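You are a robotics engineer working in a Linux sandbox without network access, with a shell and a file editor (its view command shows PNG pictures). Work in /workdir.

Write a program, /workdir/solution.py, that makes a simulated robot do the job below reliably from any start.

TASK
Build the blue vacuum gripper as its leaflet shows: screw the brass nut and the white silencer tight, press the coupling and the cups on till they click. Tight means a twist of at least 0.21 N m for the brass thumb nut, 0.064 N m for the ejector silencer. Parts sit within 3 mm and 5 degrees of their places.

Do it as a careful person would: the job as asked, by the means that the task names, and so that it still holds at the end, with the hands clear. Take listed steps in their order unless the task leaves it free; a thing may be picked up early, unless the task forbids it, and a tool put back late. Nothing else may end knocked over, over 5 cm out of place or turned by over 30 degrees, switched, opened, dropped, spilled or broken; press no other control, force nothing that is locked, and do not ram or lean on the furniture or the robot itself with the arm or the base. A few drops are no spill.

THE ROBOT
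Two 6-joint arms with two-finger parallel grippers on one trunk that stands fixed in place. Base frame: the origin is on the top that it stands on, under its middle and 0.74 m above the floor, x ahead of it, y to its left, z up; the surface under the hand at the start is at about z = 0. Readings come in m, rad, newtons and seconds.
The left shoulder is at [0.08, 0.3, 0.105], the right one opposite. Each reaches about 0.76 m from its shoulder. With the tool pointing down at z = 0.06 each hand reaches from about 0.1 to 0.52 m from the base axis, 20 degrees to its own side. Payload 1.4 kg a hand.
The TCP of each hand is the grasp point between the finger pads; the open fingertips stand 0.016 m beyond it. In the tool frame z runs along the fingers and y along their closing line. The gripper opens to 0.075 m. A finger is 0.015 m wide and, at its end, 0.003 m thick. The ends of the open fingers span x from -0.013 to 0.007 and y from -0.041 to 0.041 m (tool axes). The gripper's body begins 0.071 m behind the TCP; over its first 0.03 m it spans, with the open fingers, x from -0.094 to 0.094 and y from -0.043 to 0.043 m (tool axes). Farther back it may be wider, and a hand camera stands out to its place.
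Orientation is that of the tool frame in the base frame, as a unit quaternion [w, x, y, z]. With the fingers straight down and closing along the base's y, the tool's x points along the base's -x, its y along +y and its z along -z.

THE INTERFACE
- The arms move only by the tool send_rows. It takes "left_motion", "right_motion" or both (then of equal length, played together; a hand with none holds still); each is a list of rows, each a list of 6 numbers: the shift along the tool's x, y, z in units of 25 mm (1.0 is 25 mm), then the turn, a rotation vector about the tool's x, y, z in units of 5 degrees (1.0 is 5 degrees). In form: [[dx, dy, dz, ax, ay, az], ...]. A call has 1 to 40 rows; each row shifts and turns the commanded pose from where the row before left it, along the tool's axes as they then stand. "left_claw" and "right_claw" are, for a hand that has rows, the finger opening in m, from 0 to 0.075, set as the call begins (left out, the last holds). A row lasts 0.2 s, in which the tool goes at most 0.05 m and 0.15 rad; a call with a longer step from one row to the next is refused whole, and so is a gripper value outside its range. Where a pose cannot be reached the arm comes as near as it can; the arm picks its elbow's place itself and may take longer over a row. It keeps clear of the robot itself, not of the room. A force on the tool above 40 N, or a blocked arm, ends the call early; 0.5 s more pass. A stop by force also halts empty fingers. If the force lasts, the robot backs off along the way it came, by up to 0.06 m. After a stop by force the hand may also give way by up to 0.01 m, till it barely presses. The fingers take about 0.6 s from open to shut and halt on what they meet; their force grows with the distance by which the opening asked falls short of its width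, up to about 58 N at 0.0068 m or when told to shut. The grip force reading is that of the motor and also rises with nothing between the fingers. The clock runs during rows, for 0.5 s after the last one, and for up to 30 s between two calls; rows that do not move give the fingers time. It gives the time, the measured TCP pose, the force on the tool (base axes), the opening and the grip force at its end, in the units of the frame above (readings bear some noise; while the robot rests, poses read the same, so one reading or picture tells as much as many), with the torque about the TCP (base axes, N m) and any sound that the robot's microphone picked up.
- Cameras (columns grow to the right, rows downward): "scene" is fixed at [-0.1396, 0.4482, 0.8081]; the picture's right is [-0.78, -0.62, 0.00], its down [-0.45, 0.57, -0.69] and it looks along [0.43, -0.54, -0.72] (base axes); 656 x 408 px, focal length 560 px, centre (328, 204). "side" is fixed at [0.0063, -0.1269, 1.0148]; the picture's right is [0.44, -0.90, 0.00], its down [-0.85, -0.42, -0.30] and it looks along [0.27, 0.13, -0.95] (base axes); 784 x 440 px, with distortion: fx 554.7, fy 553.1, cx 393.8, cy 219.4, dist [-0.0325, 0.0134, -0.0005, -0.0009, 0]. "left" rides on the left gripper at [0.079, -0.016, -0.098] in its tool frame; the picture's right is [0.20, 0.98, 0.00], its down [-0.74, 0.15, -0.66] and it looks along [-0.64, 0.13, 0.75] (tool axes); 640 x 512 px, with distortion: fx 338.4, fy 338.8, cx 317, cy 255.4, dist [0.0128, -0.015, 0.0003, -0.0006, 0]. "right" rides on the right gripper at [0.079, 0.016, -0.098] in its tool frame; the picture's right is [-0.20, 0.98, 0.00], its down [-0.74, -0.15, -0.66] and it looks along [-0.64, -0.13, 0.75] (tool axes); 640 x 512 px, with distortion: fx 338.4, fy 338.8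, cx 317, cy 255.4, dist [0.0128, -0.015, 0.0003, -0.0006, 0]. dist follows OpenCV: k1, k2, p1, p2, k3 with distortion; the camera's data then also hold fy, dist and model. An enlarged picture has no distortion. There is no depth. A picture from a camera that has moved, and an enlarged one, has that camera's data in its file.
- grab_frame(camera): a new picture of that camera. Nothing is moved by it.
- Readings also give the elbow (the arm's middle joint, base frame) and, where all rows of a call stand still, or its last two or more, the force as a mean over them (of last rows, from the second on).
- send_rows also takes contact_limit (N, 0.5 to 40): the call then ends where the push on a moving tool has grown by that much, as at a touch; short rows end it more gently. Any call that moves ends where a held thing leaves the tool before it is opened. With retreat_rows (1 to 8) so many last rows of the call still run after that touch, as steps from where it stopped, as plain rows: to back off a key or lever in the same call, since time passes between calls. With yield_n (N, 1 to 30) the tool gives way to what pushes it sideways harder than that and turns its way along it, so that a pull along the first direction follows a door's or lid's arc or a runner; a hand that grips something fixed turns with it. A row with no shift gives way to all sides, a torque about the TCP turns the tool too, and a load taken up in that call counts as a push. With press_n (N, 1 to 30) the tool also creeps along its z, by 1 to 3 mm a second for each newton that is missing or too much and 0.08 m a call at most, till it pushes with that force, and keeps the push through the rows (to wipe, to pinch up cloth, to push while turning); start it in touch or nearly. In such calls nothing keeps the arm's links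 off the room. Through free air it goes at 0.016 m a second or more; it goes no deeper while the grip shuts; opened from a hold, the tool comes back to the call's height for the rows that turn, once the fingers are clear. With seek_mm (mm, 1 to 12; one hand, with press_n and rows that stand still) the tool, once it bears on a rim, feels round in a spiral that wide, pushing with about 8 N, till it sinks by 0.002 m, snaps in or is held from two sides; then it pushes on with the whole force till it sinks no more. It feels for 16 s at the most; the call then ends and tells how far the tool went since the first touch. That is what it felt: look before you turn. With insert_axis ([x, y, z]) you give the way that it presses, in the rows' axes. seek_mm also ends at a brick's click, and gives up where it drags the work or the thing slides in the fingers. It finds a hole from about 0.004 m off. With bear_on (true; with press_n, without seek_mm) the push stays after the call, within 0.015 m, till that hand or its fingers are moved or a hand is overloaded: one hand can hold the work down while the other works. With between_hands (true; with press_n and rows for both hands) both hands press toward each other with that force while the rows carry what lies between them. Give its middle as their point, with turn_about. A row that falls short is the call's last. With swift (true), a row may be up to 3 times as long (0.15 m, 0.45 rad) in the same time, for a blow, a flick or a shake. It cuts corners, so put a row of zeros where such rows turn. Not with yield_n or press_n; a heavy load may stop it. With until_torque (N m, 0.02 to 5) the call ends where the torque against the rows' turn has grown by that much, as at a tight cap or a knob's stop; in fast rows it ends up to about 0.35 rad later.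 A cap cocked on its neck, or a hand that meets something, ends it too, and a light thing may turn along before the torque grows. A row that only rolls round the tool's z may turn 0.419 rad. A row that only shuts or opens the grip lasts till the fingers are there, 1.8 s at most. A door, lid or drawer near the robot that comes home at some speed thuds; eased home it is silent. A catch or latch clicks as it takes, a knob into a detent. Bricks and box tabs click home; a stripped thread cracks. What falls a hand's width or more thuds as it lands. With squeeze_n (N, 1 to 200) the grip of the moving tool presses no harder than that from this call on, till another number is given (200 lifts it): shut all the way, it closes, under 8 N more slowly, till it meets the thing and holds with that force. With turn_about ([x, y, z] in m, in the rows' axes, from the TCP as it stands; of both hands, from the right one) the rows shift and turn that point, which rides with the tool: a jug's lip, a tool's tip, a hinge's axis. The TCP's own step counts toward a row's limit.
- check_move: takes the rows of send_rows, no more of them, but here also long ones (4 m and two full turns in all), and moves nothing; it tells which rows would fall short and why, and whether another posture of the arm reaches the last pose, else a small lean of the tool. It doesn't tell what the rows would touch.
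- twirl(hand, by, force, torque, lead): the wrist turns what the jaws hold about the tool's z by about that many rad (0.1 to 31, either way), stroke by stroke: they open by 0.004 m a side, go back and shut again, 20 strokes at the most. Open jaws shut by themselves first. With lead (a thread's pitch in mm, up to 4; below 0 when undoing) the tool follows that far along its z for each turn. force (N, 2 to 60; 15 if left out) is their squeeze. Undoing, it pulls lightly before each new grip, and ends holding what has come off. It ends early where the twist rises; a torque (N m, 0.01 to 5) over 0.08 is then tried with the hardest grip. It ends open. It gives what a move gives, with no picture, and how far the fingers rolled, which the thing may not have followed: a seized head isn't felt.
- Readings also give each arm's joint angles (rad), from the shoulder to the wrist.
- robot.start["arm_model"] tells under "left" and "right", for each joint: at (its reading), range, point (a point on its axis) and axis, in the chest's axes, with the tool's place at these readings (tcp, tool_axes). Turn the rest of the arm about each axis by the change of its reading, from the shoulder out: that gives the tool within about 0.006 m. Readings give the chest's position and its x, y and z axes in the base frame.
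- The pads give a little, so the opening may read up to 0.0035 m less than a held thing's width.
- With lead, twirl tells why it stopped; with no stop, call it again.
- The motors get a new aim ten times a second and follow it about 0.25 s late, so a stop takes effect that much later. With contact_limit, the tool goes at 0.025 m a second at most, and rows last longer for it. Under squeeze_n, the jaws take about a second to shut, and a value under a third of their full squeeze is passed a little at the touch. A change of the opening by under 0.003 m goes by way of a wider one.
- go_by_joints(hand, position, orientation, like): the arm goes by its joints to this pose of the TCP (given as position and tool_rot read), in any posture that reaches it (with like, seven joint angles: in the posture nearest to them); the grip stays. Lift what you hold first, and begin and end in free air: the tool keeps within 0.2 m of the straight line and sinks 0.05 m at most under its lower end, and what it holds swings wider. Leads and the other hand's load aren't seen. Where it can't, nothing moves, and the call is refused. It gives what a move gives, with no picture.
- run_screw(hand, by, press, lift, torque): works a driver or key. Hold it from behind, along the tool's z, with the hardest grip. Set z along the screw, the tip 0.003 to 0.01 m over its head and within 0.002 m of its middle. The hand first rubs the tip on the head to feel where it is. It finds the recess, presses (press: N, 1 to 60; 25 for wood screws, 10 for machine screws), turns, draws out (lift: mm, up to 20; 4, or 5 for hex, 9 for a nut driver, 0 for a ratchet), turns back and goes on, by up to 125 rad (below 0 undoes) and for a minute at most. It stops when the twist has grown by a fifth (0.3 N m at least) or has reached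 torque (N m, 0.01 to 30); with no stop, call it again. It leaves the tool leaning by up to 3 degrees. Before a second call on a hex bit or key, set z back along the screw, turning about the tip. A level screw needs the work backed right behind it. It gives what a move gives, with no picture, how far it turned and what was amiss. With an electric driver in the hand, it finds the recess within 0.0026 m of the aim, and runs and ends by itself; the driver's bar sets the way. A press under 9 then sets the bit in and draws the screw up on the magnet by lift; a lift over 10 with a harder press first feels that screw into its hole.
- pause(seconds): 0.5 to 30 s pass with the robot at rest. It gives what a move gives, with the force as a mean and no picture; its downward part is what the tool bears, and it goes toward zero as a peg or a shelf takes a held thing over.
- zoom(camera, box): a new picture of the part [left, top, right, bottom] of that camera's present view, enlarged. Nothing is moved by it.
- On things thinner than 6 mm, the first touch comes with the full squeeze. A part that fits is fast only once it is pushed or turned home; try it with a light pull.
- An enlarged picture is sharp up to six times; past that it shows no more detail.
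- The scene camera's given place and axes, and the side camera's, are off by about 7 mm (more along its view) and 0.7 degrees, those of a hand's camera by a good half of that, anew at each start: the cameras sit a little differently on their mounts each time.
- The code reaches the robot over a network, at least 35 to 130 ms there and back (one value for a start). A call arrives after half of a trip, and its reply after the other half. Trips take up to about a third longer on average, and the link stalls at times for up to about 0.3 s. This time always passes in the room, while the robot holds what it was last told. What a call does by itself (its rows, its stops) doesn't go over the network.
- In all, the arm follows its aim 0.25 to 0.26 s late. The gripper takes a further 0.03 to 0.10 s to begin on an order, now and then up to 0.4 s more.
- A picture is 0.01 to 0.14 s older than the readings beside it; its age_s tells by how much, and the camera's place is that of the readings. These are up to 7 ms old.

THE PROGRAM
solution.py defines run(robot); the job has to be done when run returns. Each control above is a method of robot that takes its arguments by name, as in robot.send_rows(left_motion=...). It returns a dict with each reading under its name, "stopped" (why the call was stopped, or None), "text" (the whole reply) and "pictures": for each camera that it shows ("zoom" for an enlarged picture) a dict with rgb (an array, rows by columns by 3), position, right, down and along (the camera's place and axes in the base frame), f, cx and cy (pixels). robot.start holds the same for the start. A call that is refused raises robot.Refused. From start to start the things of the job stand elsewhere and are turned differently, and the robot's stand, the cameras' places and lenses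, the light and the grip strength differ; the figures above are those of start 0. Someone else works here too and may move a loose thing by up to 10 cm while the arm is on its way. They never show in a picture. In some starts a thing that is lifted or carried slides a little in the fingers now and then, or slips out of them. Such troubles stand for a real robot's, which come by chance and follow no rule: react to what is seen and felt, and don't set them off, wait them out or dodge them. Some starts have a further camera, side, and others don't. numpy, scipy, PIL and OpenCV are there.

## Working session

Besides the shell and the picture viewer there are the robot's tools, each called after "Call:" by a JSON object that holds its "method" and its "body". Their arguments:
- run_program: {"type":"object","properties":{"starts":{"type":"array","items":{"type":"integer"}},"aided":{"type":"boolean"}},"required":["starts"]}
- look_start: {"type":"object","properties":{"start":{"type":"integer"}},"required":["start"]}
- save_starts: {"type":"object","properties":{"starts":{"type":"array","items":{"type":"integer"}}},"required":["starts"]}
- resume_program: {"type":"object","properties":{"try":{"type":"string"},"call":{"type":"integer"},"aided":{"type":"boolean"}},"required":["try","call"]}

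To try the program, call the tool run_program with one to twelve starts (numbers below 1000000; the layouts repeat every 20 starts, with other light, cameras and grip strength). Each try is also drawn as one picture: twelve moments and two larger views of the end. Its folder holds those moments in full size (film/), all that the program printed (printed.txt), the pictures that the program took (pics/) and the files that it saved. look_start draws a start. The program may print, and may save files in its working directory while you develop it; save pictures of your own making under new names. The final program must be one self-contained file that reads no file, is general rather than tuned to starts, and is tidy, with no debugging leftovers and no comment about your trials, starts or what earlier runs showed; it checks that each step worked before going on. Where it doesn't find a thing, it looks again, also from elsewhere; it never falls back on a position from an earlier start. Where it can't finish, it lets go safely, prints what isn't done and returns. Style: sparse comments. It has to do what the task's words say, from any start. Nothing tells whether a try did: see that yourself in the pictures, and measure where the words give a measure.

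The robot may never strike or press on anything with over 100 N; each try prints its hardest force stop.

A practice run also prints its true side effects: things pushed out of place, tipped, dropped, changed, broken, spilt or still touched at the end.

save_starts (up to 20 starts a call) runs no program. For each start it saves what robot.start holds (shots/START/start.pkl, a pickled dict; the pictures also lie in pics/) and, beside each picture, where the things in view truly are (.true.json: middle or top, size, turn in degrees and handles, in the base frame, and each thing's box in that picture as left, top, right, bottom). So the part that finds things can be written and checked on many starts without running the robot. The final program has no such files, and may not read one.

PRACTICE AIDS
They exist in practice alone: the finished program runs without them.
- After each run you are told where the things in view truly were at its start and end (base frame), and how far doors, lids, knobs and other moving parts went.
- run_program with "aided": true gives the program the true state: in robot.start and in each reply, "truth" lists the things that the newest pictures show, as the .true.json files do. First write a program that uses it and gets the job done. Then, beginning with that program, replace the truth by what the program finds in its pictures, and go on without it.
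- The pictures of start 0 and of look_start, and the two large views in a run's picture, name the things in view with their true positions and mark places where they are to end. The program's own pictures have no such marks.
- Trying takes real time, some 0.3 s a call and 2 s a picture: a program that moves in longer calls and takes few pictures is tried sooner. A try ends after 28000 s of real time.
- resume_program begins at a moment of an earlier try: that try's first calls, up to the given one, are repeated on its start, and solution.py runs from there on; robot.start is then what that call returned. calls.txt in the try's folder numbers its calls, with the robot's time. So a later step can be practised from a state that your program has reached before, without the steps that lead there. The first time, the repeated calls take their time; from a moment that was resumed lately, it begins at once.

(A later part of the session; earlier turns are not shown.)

Call:
{"method": "run_program", "body": {"starts": [320,321,322,324,325,326,327,330,331,332,335,337]}}

```text
start 320: the program ran to its end; ended at 456 s after 190 calls; force stops 0; side effects: none; picture: runs/035_start320/film.png
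truly, at the start (base frame, m): cup stem middle [0.329, 0.22, 0.024], turned -32.0 degrees; cup stem middle [0.233, 0.092, 0.024], turned 35.0 degrees; cup stem middle [0.248, 0.187, 0.024], turned -68.0 degrees; cup stem middle [0.238, 0.01, 0.024], turned 177.0 degrees; clamp plate middle [0.411, -0.278, 0.005], turned -31.0 degrees; brass thumb nut middle [0.128, 0.021, 0.008], turned 23.0 degrees; ejector silencer middle [0.252, -0.095, 0.015], turned -82.0 degrees; hose coupling middle [0.294, -0.238, 0.012], turned 178.0 degrees; suction cup middle [0.437, -0.023, 0.012], turned 27.0 degrees; suction cup middle [0.463, -0.087, 0.012], turned 170.0 degrees; suction cup middle [0.154, -0.104, 0.012], turned 117.0 degrees; suction cup middle [0.466, -0.143, 0.012], turned -65.0 degrees; blue pump head middle [0.36, 0.32, 0.013], turned -90.0 degrees; inlet filter middle [0.465, 0.33, 0.02], turned -90.0 degrees; valve plate middle [0.36, 0.408, 0.005], turned -90.0 degrees; pump diaphragm middle [0.468, 0.405, 0.007], turned -90.0 degrees
truly, at the end (base frame, m): cup stem middle [0.357, -0.1, 0.056], turned -59.0 degrees; cup stem middle [0.323, -0.01, 0.056], turned 124.0 degrees; cup stem middle [0.357, -0.01, 0.056], turned 31.0 degrees; cup stem middle [0.323, -0.1, 0.056], turned 146.0 degrees; clamp plate middle [0.416, -0.086, 0.01], turned 87.0 degrees; brass thumb nut middle [0.128, 0.021, 0.008], turned 23.0 degrees; ejector silencer middle [0.252, -0.095, 0.015], turned -82.0 degrees; hose coupling middle [0.294, -0.238, 0.012], turned 178.0 degrees; suction cup middle [0.479, -0.009, 0.012], turned -85.0 degrees; suction cup middle [0.463, -0.087, 0.012], turned 170.0 degrees; suction cup middle [0.154, -0.104, 0.012], turned 117.0 degrees;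 suction cup middle [0.466, -0.143, 0.012], turned -65.0 degrees; green lens middle [0.17, -0.455, 0.028], turned -90.0 degrees; red bulb middle [0.08, -0.455, 0.014], turned -90.0 degrees; black thumb nut middle [0.235, 0.465, 0.008], turned -90.0 degrees; terminal housing middle [0.11, -0.545, 0.026], turned -90.0 degrees
Stopped: no hand can take the plate.
Not fitted: 1 x plate, 1 x nut, 1 x silencer, 1 x coupling, 4 x cup.

start 321: the program ran to its end; ended at 286 s after 155 calls; force stops 0; side effects: none; picture: runs/035_start321/film.png
truly, at the start (base frame, m): cup stem middle [0.205, -0.112, 0.024], turned 174.0 degrees; cup stem middle [0.436, -0.037, 0.024], turned -81.0 degrees; cup stem middle [0.208, -0.061, 0.024], turned 56.0 degrees; cup stem middle [0.257, -0.055, 0.024], turned 90.0 degrees; clamp plate middle [0.379, -0.27, 0.005], turned 1.0 degrees; brass thumb nut middle [0.339, -0.192, 0.008], turned -87.0 degrees; ejector silencer middle [0.127, 0.049, 0.015], turned 127.0 degrees; hose coupling middle [0.449, 0.016, 0.012], turned -44.0 degrees; suction cup middle [0.199, 0.045, 0.012], turned -56.0 degrees; suction cup middle [0.315, 0.243, 0.012], turned 94.0 degrees; suction cup middle [0.346, -0.342, 0.012], turned -74.0 degrees; suction cup middle [0.307, 0.076, 0.012], turned -100.0 degrees; blue pump head middle [0.36, 0.32, 0.013], turned -90.0 degrees; inlet filter middle [0.465, 0.33, 0.02], turned -90.0 degrees; valve plate middle [0.36, 0.408, 0.005], turned -90.0 degrees; pump diaphragm middle [0.468, 0.405, 0.007], turned -90.0 degrees
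truly, at the end (base frame, m): cup stem middle [0.357, -0.01, 0.056], turned 69.0 degrees; cup stem middle [0.357, -0.1, 0.056], turned 174.0 degrees; cup stem middle [0.323, -0.01, 0.056], turned 100.0 degrees; cup stem middle [0.323, -0.1, 0.056], turned 74.0 degrees; clamp plate middle [0.339, -0.054, 0.054], turned 90.0 degrees; brass thumb nut middle [0.334, -0.188, 0.008], turned -85.0 degrees; ejector silencer middle [0.127, 0.049, 0.015], turned 127.0 degrees; hose coupling middle [0.449, 0.016, 0.012], turned -44.0 degrees; suction cup middle [0.199, 0.045, 0.012], turned -56.0 degrees; suction cup middle [0.315, 0.243, 0.012], turned 94.0 degrees; suction cup middle [0.346, -0.342, 0.012], turned -74.0 degrees; suction cup middle [0.307, 0.076, 0.012], turned -100.0 degrees; green lens middle [0.17, -0.455, 0.028], turned -90.0 degrees; red bulb middle [0.08, -0.455, 0.014], turned -90.0 degrees; black thumb nut middle [0.235, 0.408, 0.008], turned -90.0 degrees; black thumb nut middle [0.235, 0.465, 0.008], turned -90.0 degrees
Not fitted: 1 x nut, 1 x silencer, 1 x coupling, 4 x cup.

start 322: the program ran to its end; ended at 338 s after 167 calls; force stops 0; side effects: none; picture: runs/035_start322/film.png
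truly, at the start (base frame, m): cup stem middle [0.255, 0.024, 0.024], turned 11.0 degrees; cup stem middle [0.419, -0.21, 0.024], turned 85.0 degrees; cup stem middle [0.165, 0.063, 0.024], turned -93.0 degrees; cup stem middle [0.228, 0.067, 0.024], turned -43.0 degrees; clamp plate middle [0.344, -0.261, 0.005], turned 72.0 degrees; brass thumb nut middle [0.147, -0.196, 0.008], turned 41.0 degrees; ejector silencer middle [0.125, -0.014, 0.015], turned 90.0 degrees; hose coupling middle [0.472, -0.247, 0.012], turned -95.0 degrees; suction cup middle [0.298, 0.178, 0.012], turned 39.0 degrees; suction cup middle [0.454, -0.12, 0.012], turned -171.0 degrees; suction cup middle [0.235, -0.077, 0.012], turned -151.0 degrees; suction cup middle [0.54, -0.258, 0.012], turned -173.0 degrees; blue pump head middle [0.36, 0.32, 0.013], turned -90.0 degrees; inlet filter middle [0.465, 0.33, 0.02], turned -90.0 degrees; valve plate middle [0.36, 0.408, 0.005], turned -90.0 degrees; pump diaphragm middle [0.468, 0.405, 0.007], turned -90.0 degrees
truly, at the end (base frame, m): cup stem middle [0.323, -0.1, 0.056], turned -5.0 degrees; cup stem middle [0.323, -0.01, 0.056], turned -170.0 degrees; cup stem middle [0.357, -0.01, 0.056], turned 12.0 degrees; cup stem middle [0.357, -0.1, 0.056], turned -119.0 degrees; clamp plate middle [0.339, -0.054, 0.054], turned -90.0 degrees; brass thumb nut middle [0.147, -0.196, 0.008], turned 41.0 degrees; ejector silencer middle [0.125, -0.014, 0.015], turned 90.0 degrees; hose coupling middle [0.472, -0.247, 0.012], turned -95.0 degrees; suction cup middle [0.298, 0.178, 0.012], turned 39.0 degrees; suction cup middle [0.454, -0.12, 0.012], turned -171.0 degrees; suction cup middle [0.235, -0.077, 0.012], turned -151.0 degrees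; suction cup middle [0.54, -0.258, 0.012], turned -173.0 degrees; green lens middle [0.17, -0.455, 0.028], turned -90.0 degrees; red bulb middle [0.08, -0.455, 0.014], turned -90.0 degrees; terminal housing middle [0.11, -0.545, 0.026], turned -90.0 degrees; top cover middle [0.21, -0.555, 0.008], turned -90.0 degrees
Not fitted: 1 x nut, 1 x silencer, 1 x coupling, 4 x cup.

start 324: the program ran to its end; ended at 303 s after 157 calls; force stops 0; side effects: none; picture: runs/035_start324/film.png
truly, at the start (base frame, m): cup stem middle [0.463, 0.123, 0.024], turned 160.0 degrees; cup stem middle [0.27, 0.088, 0.024], turned 68.0 degrees; cup stem middle [0.18, -0.216, 0.024], turned -136.0 degrees; cup stem middle [0.48, -0.063, 0.024], turned -135.0 degrees; clamp plate middle [0.332, -0.426, 0.005], turned -45.0 degrees; brass thumb nut middle [0.16, -0.133, 0.008], turned 108.0 degrees; ejector silencer middle [0.312, -0.022, 0.015], turned 55.0 degrees; hose coupling middle [0.441, -0.038, 0.012], turned 92.0 degrees; suction cup middle [0.222, -0.154, 0.012], turned -169.0 degrees; suction cup middle [0.437, -0.305, 0.012], turned -57.0 degrees; suction cup middle [0.454, -0.21, 0.012], turned -137.0 degrees; suction cup middle [0.186, -0.025, 0.012], turned -95.0 degrees; valve plate middle [0.36, 0.308, 0.005], turned -90.0 degrees; inlet filter middle [0.465, 0.23, 0.02], turned -90.0 degrees; pump diaphragm middle [0.468, 0.305, 0.007], turned -90.0 degrees; blue pump head middle [0.36, 0.22, 0.013], turned -90.0 degrees
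truly, at the end (base frame, m): cup stem middle [0.323, -0.2, 0.056], turned 116.0 degrees; cup stem middle [0.357, -0.11, 0.056], turned -67.0 degrees; cup stem middle [0.357, -0.2, 0.056], turned -120.0 degrees; cup stem middle [0.323, -0.11, 0.056], turned 121.0 degrees; clamp plate middle [0.339, -0.156, 0.054], turned 90.0 degrees; brass thumb nut middle [0.16, -0.133, 0.008], turned 108.0 degrees; ejector silencer middle [0.312, -0.022, 0.015], turned 55.0 degrees; hose coupling middle [0.441, -0.038, 0.012], turned 92.0 degrees; suction cup middle [0.222, -0.154, 0.012], turned -169.0 degrees; suction cup middle [0.437, -0.305, 0.012], turned -57.0 degrees; suction cup middle [0.454, -0.21, 0.012], turned -137.0 degrees; suction cup middle [0.186, -0.025, 0.012], turned -95.0 degrees; link pipe middle [0.235, 0.475, 0.013], turned -90.0 degrees; green lens middle [0.17, -0.555, 0.028], turned -90.0 degrees; black thumb nut middle [0.235, 0.365, 0.008], turned -90.0 degrees; black thumb nut middle [0.235, 0.308, 0.008], turned -90.0 degrees
Not fitted: 1 x nut, 1 x silencer, 1 x coupling, 4 x cup.

start 325: the program ran to its end; ended at 371 s after 182 calls; force stops 0; side effects: none; picture: runs/035_start325/film.png
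truly, at the start (base frame, m): cup stem middle [0.297, 0.108, 0.024], turned -174.0 degrees; cup stem middle [0.308, -0.211, 0.024], turned 110.0 degrees; cup stem middle [0.19, -0.048, 0.024], turned -176.0 degrees; cup stem middle [0.387, 0.223, 0.024], turned -35.0 degrees; clamp plate middle [0.461, -0.349, 0.005], turned -94.0 degrees; brass thumb nut middle [0.223, -0.263, 0.008], turned 86.0 degrees; ejector silencer middle [0.153, -0.069, 0.015], turned 112.0 degrees; hose coupling middle [0.314, -0.263, 0.012], turned -174.0 degrees; suction cup middle [0.234, -0.003, 0.012], turned 101.0 degrees; suction cup middle [0.466, -0.019, 0.012], turned 9.0 degrees; suction cup middle [0.372, -0.208, 0.012], turned 5.0 degrees; suction cup middle [0.129, -0.167, 0.012], turned 71.0 degrees; blue pump head middle [0.36, 0.32, 0.013], turned -90.0 degrees; inlet filter middle [0.465, 0.33, 0.02], turned -90.0 degrees; valve plate middle [0.36, 0.408, 0.005], turned -90.0 degrees; pump diaphragm middle [0.468, 0.405, 0.007], turned -90.0 degrees
truly, at the end (base frame, m): cup stem middle [0.323, -0.01, 0.056], turned 142.0 degrees; cup stem middle [0.357, -0.1, 0.056], turned 171.0 degrees; cup stem middle [0.323, -0.1, 0.056], turned 153.0 degrees; cup stem middle [0.357, -0.01, 0.056], turned 11.0 degrees; clamp plate middle [0.339, -0.056, 0.054], turned -90.0 degrees; brass thumb nut middle [0.223, -0.263, 0.008], turned 86.0 degrees; ejector silencer middle [0.153, -0.069, 0.015], turned 112.0 degrees; hose coupling middle [0.314, -0.263, 0.012], turned -174.0 degrees; suction cup middle [0.234, -0.003, 0.012], turned 101.0 degrees; suction cup middle [0.466, -0.019, 0.012], turned 9.0 degrees; suction cup middle [0.372, -0.208, 0.012], turned 3.0 degrees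; suction cup middle [0.129, -0.167, 0.012], turned 71.0 degrees; green lens middle [0.17, -0.455, 0.028], turned -90.0 degrees; black thumb nut middle [0.235, 0.408, 0.008], turned -90.0 degrees; red bulb middle [0.08, -0.455, 0.014], turned -90.0 degrees; black thumb nut middle [0.235, 0.465, 0.008], turned -90.0 degrees
Not fitted: 1 x nut, 1 x silencer, 1 x coupling, 4 x cup.

start 326: the program ran to its end; ended at 297 s after 162 calls; force stops 0; side effects: none; picture: runs/035_start326/film.png
truly, at the start (base frame, m): cup stem middle [0.18, -0.017, 0.024], turned -132.0 degrees; cup stem middle [0.209, 0.11, 0.024], turned 84.0 degrees; cup stem middle [0.292, 0.16, 0.024], turned -66.0 degrees; cup stem middle [0.182, -0.09, 0.024], turned -40.0 degrees; clamp plate middle [0.236, -0.344, 0.005], turned 150.0 degrees; brass thumb nut middle [0.078, -0.167, 0.008], turned 103.0 degrees; ejector silencer middle [0.201, -0.205, 0.015], turned 33.0 degrees; hose coupling middle [0.41, -0.096, 0.012], turned 16.0 degrees; suction cup middle [0.407, 0.05, 0.012], turned -54.0 degrees; suction cup middle [0.192, -0.142, 0.012], turned 161.0 degrees; suction cup middle [0.123, -0.044, 0.012], turned -127.0 degrees; suction cup middle [0.386, -0.336, 0.012], turned -172.0 degrees; inlet filter middle [0.415, 0.28, 0.02], turned -90.0 degrees; pump diaphragm middle [0.418, 0.355, 0.007], turned -90.0 degrees; blue pump head middle [0.31, 0.27, 0.013], turned -90.0 degrees; valve plate middle [0.31, 0.358, 0.005], turned -90.0 degrees
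truly, at the end (base frame, m): cup stem middle [0.273, -0.15, 0.056], turned -162.0 degrees; cup stem middle [0.307, -0.15, 0.056], turned 131.0 degrees; cup stem middle [0.307, -0.06, 0.056], turned 10.0 degrees; cup stem middle [0.273, -0.06, 0.056], turned -55.0 degrees; clamp plate middle [0.289, -0.106, 0.054], turned -90.0 degrees; brass thumb nut middle [0.078, -0.167, 0.008], turned 103.0 degrees; ejector silencer middle [0.201, -0.205, 0.015], turned 33.0 degrees; hose coupling middle [0.41, -0.096, 0.012], turned 16.0 degrees; suction cup middle [0.407, 0.05, 0.012], turned -54.0 degrees; suction cup middle [0.192, -0.142, 0.012], turned 161.0 degrees; suction cup middle [0.123, -0.044, 0.012], turned -127.0 degrees; suction cup middle [0.386, -0.336, 0.012], turned -172.0 degrees; black thumb nut middle [0.185, 0.415, 0.008], turned -90.0 degrees; green lens middle [0.12, -0.505, 0.028], turned -90.0 degrees; black thumb nut middle [0.185, 0.358, 0.008], turned -90.0 degrees; link pipe middle [0.185, 0.525, 0.013], turned -90.0 degrees
Not fitted: 1 x nut, 1 x silencer, 1 x coupling, 4 x cup.

start 327: the program ran to its end; ended at 289 s after 157 calls; force stops 0; side effects: none; picture: runs/035_start327/film.png
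truly, at the start (base frame, m): cup stem middle [0.379, -0.074, 0.024], turned 148.0 degrees; cup stem middle [0.203, -0.317, 0.024], turned 23.0 degrees; cup stem middle [0.193, -0.059, 0.024], turned 158.0 degrees; cup stem middle [0.158, -0.213, 0.024], turned 168.0 degrees; clamp plate middle [0.365, -0.329, 0.005], turned -30.0 degrees; brass thumb nut middle [0.246, 0.018, 0.008], turned 108.0 degrees; ejector silencer middle [0.273, -0.349, 0.015], turned 31.0 degrees; hose coupling middle [0.197, -0.182, 0.012], turned -33.0 degrees; suction cup middle [0.205, -0.122, 0.012], turned 88.0 degrees; suction cup middle [0.113, -0.1, 0.012], turned 44.0 degrees; suction cup middle [0.045, -0.116, 0.012], turned 134.0 degrees; suction cup middle [0.303, -0.467, 0.012], turned 100.0 degrees; pump diaphragm middle [0.418, 0.305, 0.007], turned -90.0 degrees; inlet filter middle [0.415, 0.23, 0.02], turned -90.0 degrees; valve plate middle [0.31, 0.308, 0.005], turned -90.0 degrees; blue pump head middle [0.31, 0.22, 0.013], turned -90.0 degrees
truly, at the end (base frame, m): cup stem middle [0.307, -0.2, 0.056], turned 73.0 degrees; cup stem middle [0.273, -0.2, 0.056], turned 144.0 degrees; cup stem middle [0.307, -0.11, 0.056], turned 131.0 degrees; cup stem middle [0.273, -0.11, 0.056], turned -117.0 degrees; clamp plate middle [0.29, -0.154, 0.054], turned 90.0 degrees; brass thumb nut middle [0.246, 0.018, 0.008], turned 108.0 degrees; ejector silencer middle [0.273, -0.349, 0.015], turned 31.0 degrees; hose coupling middle [0.197, -0.182, 0.012], turned -33.0 degrees; suction cup middle [0.205, -0.122, 0.012], turned 88.0 degrees; suction cup middle [0.113, -0.1, 0.012], turned 44.0 degrees; suction cup middle [0.045, -0.116, 0.012], turned 134.0 degrees;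 suction cup middle [0.303, -0.467, 0.012], turned 100.0 degrees; link pipe middle [0.185, 0.475, 0.013], turned -90.0 degrees; green lens middle [0.12, -0.555, 0.028], turned -90.0 degrees; pump drive middle [0.29, 0.475, 0.05], turned -90.0 degrees; black thumb nut middle [0.185, 0.308, 0.008], turned -90.0 degrees
Not fitted: 1 x nut, 1 x silencer, 1 x coupling, 4 x cup.

start 330: the program ran to its end; ended at 503 s after 216 calls; force stops 0; side effects: none; picture: runs/035_start330/film.png
truly, at the start (base frame, m): cup stem middle [0.419, 0.041, 0.024], turned -129.0 degrees; cup stem middle [0.474, -0.2, 0.024], turned 0.0 degrees; cup stem middle [0.205, 0.102, 0.024], turned -75.0 degrees; cup stem middle [0.181, -0.052, 0.024], turned 35.0 degrees; clamp plate middle [0.343, -0.336, 0.005], turned 19.0 degrees; brass thumb nut middle [0.357, -0.222, 0.008], turned -86.0 degrees; ejector silencer middle [0.102, -0.001, 0.015], turned -95.0 degrees; hose coupling middle [0.434, -0.182, 0.012], turned 161.0 degrees; suction cup middle [0.269, 0.187, 0.012], turned -158.0 degrees; suction cup middle [0.454, 0.238, 0.012], turned -139.0 degrees; suction cup middle [0.463, -0.302, 0.012], turned 159.0 degrees; suction cup middle [0.176, -0.176, 0.012], turned 122.0 degrees; blue pump head middle [0.36, 0.32, 0.013], turned -90.0 degrees; inlet filter middle [0.465, 0.33, 0.02], turned -90.0 degrees; valve plate middle [0.36, 0.408, 0.005], turned -90.0 degrees; pump diaphragm middle [0.468, 0.405, 0.007], turned -90.0 degrees
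truly, at the end (base frame, m): cup stem middle [0.323, -0.01, 0.056], turned 67.0 degrees; cup stem middle [0.323, -0.1, 0.056], turned -30.0 degrees; cup stem middle [0.357, -0.01, 0.056], turned 30.0 degrees; cup stem middle [0.357, -0.1, 0.056], turned 5.0 degrees; clamp plate middle [0.339, -0.056, 0.054], turned 90.0 degrees; brass thumb nut middle [0.356, -0.222, 0.008], turned -85.0 degrees; ejector silencer middle [0.102, -0.001, 0.015], turned -95.0 degrees; hose coupling middle [0.448, -0.188, 0.012], turned 163.0 degrees; suction cup middle [0.269, 0.187, 0.012], turned -158.0 degrees; suction cup middle [0.454, 0.238, 0.012], turned -139.0 degrees; suction cup middle [0.463, -0.302, 0.012], turned 159.0 degrees; suction cup middle [0.176, -0.176, 0.012], turned 122.0 degrees; green lens middle [0.17, -0.455, 0.028], turned -90.0 degrees; red bulb middle [0.08, -0.455, 0.014], turned -90.0 degrees; black thumb nut middle [0.235, 0.408, 0.008], turned -90.0 degrees; black thumb nut middle [0.235, 0.465, 0.008], turned -90.0 degrees
Not fitted: 1 x nut, 1 x silencer, 1 x coupling, 4 x cup.

start 331: the program ran to its end; ended at 330 s after 166 calls; force stops 0; side effects: none; picture: runs/035_start331/film.png
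truly, at the start (base frame, m): cup stem middle [0.392, -0.015, 0.024], turned -140.0 degrees; cup stem middle [0.078, -0.053, 0.024], turned -144.0 degrees; cup stem middle [0.165, 0.125, 0.024], turned 84.0 degrees; cup stem middle [0.399, -0.229, 0.024], turned -89.0 degrees; clamp plate middle [0.23, -0.297, 0.005], turned -101.0 degrees; brass thumb nut middle [0.379, -0.163, 0.008], turned -160.0 degrees; ejector silencer middle [0.145, -0.01, 0.015], turned 169.0 degrees; hose coupling middle [0.174, -0.109, 0.012], turned -137.0 degrees; suction cup middle [0.471, 0.184, 0.012], turned 4.0 degrees; suction cup middle [0.209, 0.041, 0.012], turned 64.0 degrees; suction cup middle [0.34, -0.289, 0.012], turned 101.0 degrees; suction cup middle [0.406, -0.28, 0.012], turned -26.0 degrees; inlet filter middle [0.415, 0.28, 0.02], turned -90.0 degrees; pump diaphragm middle [0.418, 0.355, 0.007], turned -90.0 degrees; blue pump head middle [0.31, 0.27, 0.013], turned -90.0 degrees; valve plate middle [0.31, 0.358, 0.005], turned -90.0 degrees
truly, at the end (base frame, m): cup stem middle [0.307, -0.06, 0.056], turned 130.0 degrees; cup stem middle [0.307, -0.15, 0.056], turned -144.0 degrees; cup stem middle [0.273, -0.06, 0.056], turned -6.0 degrees; cup stem middle [0.273, -0.15, 0.056], turned -119.0 degrees; clamp plate middle [0.29, -0.104, 0.054], turned -90.0 degrees; brass thumb nut middle [0.379, -0.163, 0.008], turned -160.0 degrees; ejector silencer middle [0.145, -0.01, 0.015], turned 169.0 degrees; hose coupling middle [0.174, -0.109, 0.012], turned -137.0 degrees; suction cup middle [0.471, 0.184, 0.012], turned 4.0 degrees; suction cup middle [0.209, 0.041, 0.012], turned 64.0 degrees; suction cup middle [0.34, -0.289, 0.012], turned 101.0 degrees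; suction cup middle [0.406, -0.28, 0.012], turned -26.0 degrees; green lens middle [0.12, -0.505, 0.028], turned -90.0 degrees; link pipe middle [0.185, 0.525, 0.013], turned -90.0 degrees; pump drive middle [0.29, 0.525, 0.05], turned -90.0 degrees; red bulb middle [0.03, -0.505, 0.014], turned -90.0 degrees
Not fitted: 1 x nut, 1 x silencer, 1 x coupling, 4 x cup.

start 332: the program ran to its end; ended at 1127 s after 324 calls; force stops 0; side effects: none; picture: runs/035_start332/film.png
truly, at the start (base frame, m): cup stem middle [0.373, -0.016, 0.024], turned 98.0 degrees; cup stem middle [0.412, 0.17, 0.024], turned -172.0 degrees; cup stem middle [0.305, -0.19, 0.024], turned -108.0 degrees; cup stem middle [0.179, 0.192, 0.024], turned -154.0 degrees; clamp plate middle [0.294, -0.286, 0.005], turned -95.0 degrees; brass thumb nut middle [0.129, -0.143, 0.008], turned -22.0 degrees; ejector silencer middle [0.11, -0.23, 0.015], turned 153.0 degrees; hose coupling middle [0.165, 0.009, 0.012], turned 138.0 degrees; suction cup middle [0.224, 0.121, 0.012], turned -16.0 degrees; suction cup middle [0.158, -0.083, 0.012], turned -129.0 degrees; suction cup middle [0.359, -0.273, 0.012], turned 75.0 degrees; suction cup middle [0.374, -0.124, 0.012], turned 179.0 degrees; inlet filter middle [0.415, 0.33, 0.02], turned -90.0 degrees; blue pump head middle [0.31, 0.32, 0.013], turned -90.0 degrees; pump diaphragm middle [0.418, 0.405, 0.007], turned -90.0 degrees; valve plate middle [0.31, 0.408, 0.005], turned -90.0 degrees
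truly, at the end (base frame, m): cup stem middle [0.273, -0.1, 0.056], turned 23.0 degrees; cup stem middle [0.273, -0.01, 0.056], turned -83.0 degrees; cup stem middle [0.307, -0.1, 0.056], turned -63.0 degrees; cup stem middle [0.307, -0.01, 0.056], turned -94.0 degrees; clamp plate middle [0.32, -0.199, 0.026], turned -111.0 degrees; brass thumb nut middle [0.129, -0.143, 0.008], turned -22.0 degrees; ejector silencer middle [0.11, -0.23, 0.015], turned 153.0 degrees; hose coupling middle [0.165, 0.009, 0.012], turned 138.0 degrees; suction cup middle [0.224, 0.121, 0.012], turned -16.0 degrees; suction cup middle [0.158, -0.083, 0.012], turned -129.0 degrees; suction cup middle [0.311, -0.301, 0.012], turned 66.0 degrees; suction cup middle [0.374, -0.124, 0.012], turned 179.0 degrees; green lens middle [0.12, -0.455, 0.028], turned -90.0 degrees; top cover middle [0.16, -0.555, 0.008], turned -90.0 degrees; red bulb middle [0.03, -0.455, 0.014], turned -90.0 degrees; terminal housing middle [0.06, -0.545, 0.026], turned -90.0 degrees
Stopped: the plate was not found.
Not fitted: 1 x plate, 1 x nut, 1 x silencer, 1 x coupling, 4 x cup.

start 335: the program ran to its end; ended at 321 s after 163 calls; force stops 0; side effects: none; picture: runs/035_start335/film.png
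truly, at the start (base frame, m): cup stem middle [0.242, -0.112, 0.024], turned -27.0 degrees; cup stem middle [0.475, 0.187, 0.024], turned -116.0 degrees; cup stem middle [0.424, 0.038, 0.024], turned 85.0 degrees; cup stem middle [0.256, 0.042, 0.024], turned -87.0 degrees; clamp plate middle [0.349, -0.231, 0.005], turned 106.0 degrees; brass thumb nut middle [0.242, -0.265, 0.008], turned 27.0 degrees; ejector silencer middle [0.172, -0.163, 0.015], turned -51.0 degrees; hose coupling middle [0.144, -0.048, 0.012], turned 19.0 degrees; suction cup middle [0.22, 0.088, 0.012], turned -152.0 degrees; suction cup middle [0.461, 0.092, 0.012], turned 50.0 degrees; suction cup middle [0.443, -0.104, 0.012], turned 108.0 degrees; suction cup middle [0.383, -0.368, 0.012], turned -77.0 degrees; blue pump head middle [0.36, 0.32, 0.013], turned -90.0 degrees; inlet filter middle [0.465, 0.33, 0.02], turned -90.0 degrees; valve plate middle [0.36, 0.408, 0.005], turned -90.0 degrees; pump diaphragm middle [0.468, 0.405, 0.007], turned -90.0 degrees
truly, at the end (base frame, m): cup stem middle [0.357, -0.1, 0.056], turned -43.0 degrees; cup stem middle [0.357, -0.01, 0.056], turned 34.0 degrees; cup stem middle [0.323, -0.01, 0.056], turned 71.0 degrees; cup stem middle [0.323, -0.1, 0.056], turned -87.0 degrees; clamp plate middle [0.339, -0.055, 0.054], turned -90.0 degrees; brass thumb nut middle [0.242, -0.265, 0.008], turned 27.0 degrees; ejector silencer middle [0.172, -0.163, 0.015], turned -51.0 degrees; hose coupling middle [0.144, -0.048, 0.012], turned 19.0 degrees; suction cup middle [0.22, 0.088, 0.012], turned -152.0 degrees; suction cup middle [0.461, 0.092, 0.012], turned 50.0 degrees; suction cup middle [0.443, -0.104, 0.012], turned 108.0 degrees;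 suction cup middle [0.383, -0.368, 0.012], turned -77.0 degrees; green lens middle [0.17, -0.455, 0.028], turned -90.0 degrees; red bulb middle [0.08, -0.455, 0.014], turned -90.0 degrees; black thumb nut middle [0.235, 0.465, 0.008], turned -90.0 degrees; terminal housing middle [0.11, -0.545, 0.026], turned -90.0 degrees
Not fitted: 1 x nut, 1 x silencer, 1 x coupling, 4 x cup.

start 337: the program ran to its end; ended at 694 s after 261 calls; force stops 0; side effects: none; picture: runs/035_start337/film.png
truly, at the start (base frame, m): cup stem middle [0.262, 0.076, 0.024], turned 65.0 degrees; cup stem middle [0.106, -0.023, 0.024], turned 8.0 degrees; cup stem middle [0.248, 0.033, 0.024], turned 154.0 degrees; cup stem middle [0.249, -0.079, 0.024], turned -107.0 degrees; clamp plate middle [0.331, -0.257, 0.005], turned -71.0 degrees; brass thumb nut middle [0.236, 0.128, 0.008], turned -122.0 degrees; ejector silencer middle [0.304, 0.111, 0.015], turned -34.0 degrees; hose coupling middle [0.181, -0.238, 0.012], turned 170.0 degrees; suction cup middle [0.431, 0.056, 0.012], turned -46.0 degrees; suction cup middle [0.18, -0.117, 0.012], turned -169.0 degrees; suction cup middle [0.161, -0.058, 0.012], turned 95.0 degrees; suction cup middle [0.408, -0.197, 0.012], turned -116.0 degrees; blue pump head middle [0.36, 0.32, 0.013], turned -90.0 degrees; inlet filter middle [0.465, 0.33, 0.02], turned -90.0 degrees; valve plate middle [0.36, 0.408, 0.005], turned -90.0 degrees; pump diaphragm middle [0.468, 0.405, 0.007], turned -90.0 degrees
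truly, at the end (base frame, m): cup stem middle [0.323, -0.01, 0.056], turned -27.0 degrees; cup stem middle [0.357, -0.01, 0.056], turned -127.0 degrees; cup stem middle [0.357, -0.1, 0.056], turned -147.0 degrees; cup stem middle [0.323, -0.1, 0.056], turned -121.0 degrees; clamp plate middle [0.381, -0.184, 0.028], turned 5.0 degrees; brass thumb nut middle [0.236, 0.128, 0.008], turned -122.0 degrees; ejector silencer middle [0.304, 0.111, 0.015], turned -34.0 degrees; hose coupling middle [0.181, -0.238, 0.012], turned 170.0 degrees; suction cup middle [0.431, 0.056, 0.012], turned -46.0 degrees; suction cup middle [0.18, -0.117, 0.012], turned -169.0 degrees; suction cup middle [0.161, -0.058, 0.012], turned 95.0 degrees; suction cup middle [0.416, -0.242, 0.012], turned 156.0 degrees; green lens middle [0.17, -0.455, 0.028], turned -90.0 degrees; red bulb middle [0.08, -0.455, 0.014], turned -90.0 degrees; black thumb nut middle [0.235, 0.408, 0.008], turned -90.0 degrees; black thumb nut middle [0.235, 0.465, 0.008], turned -90.0 degrees
Stopped: the plate was not found.
Not fitted: 1 x plate, 1 x nut, 1 x silencer, 1 x coupling, 4 x cup.
```

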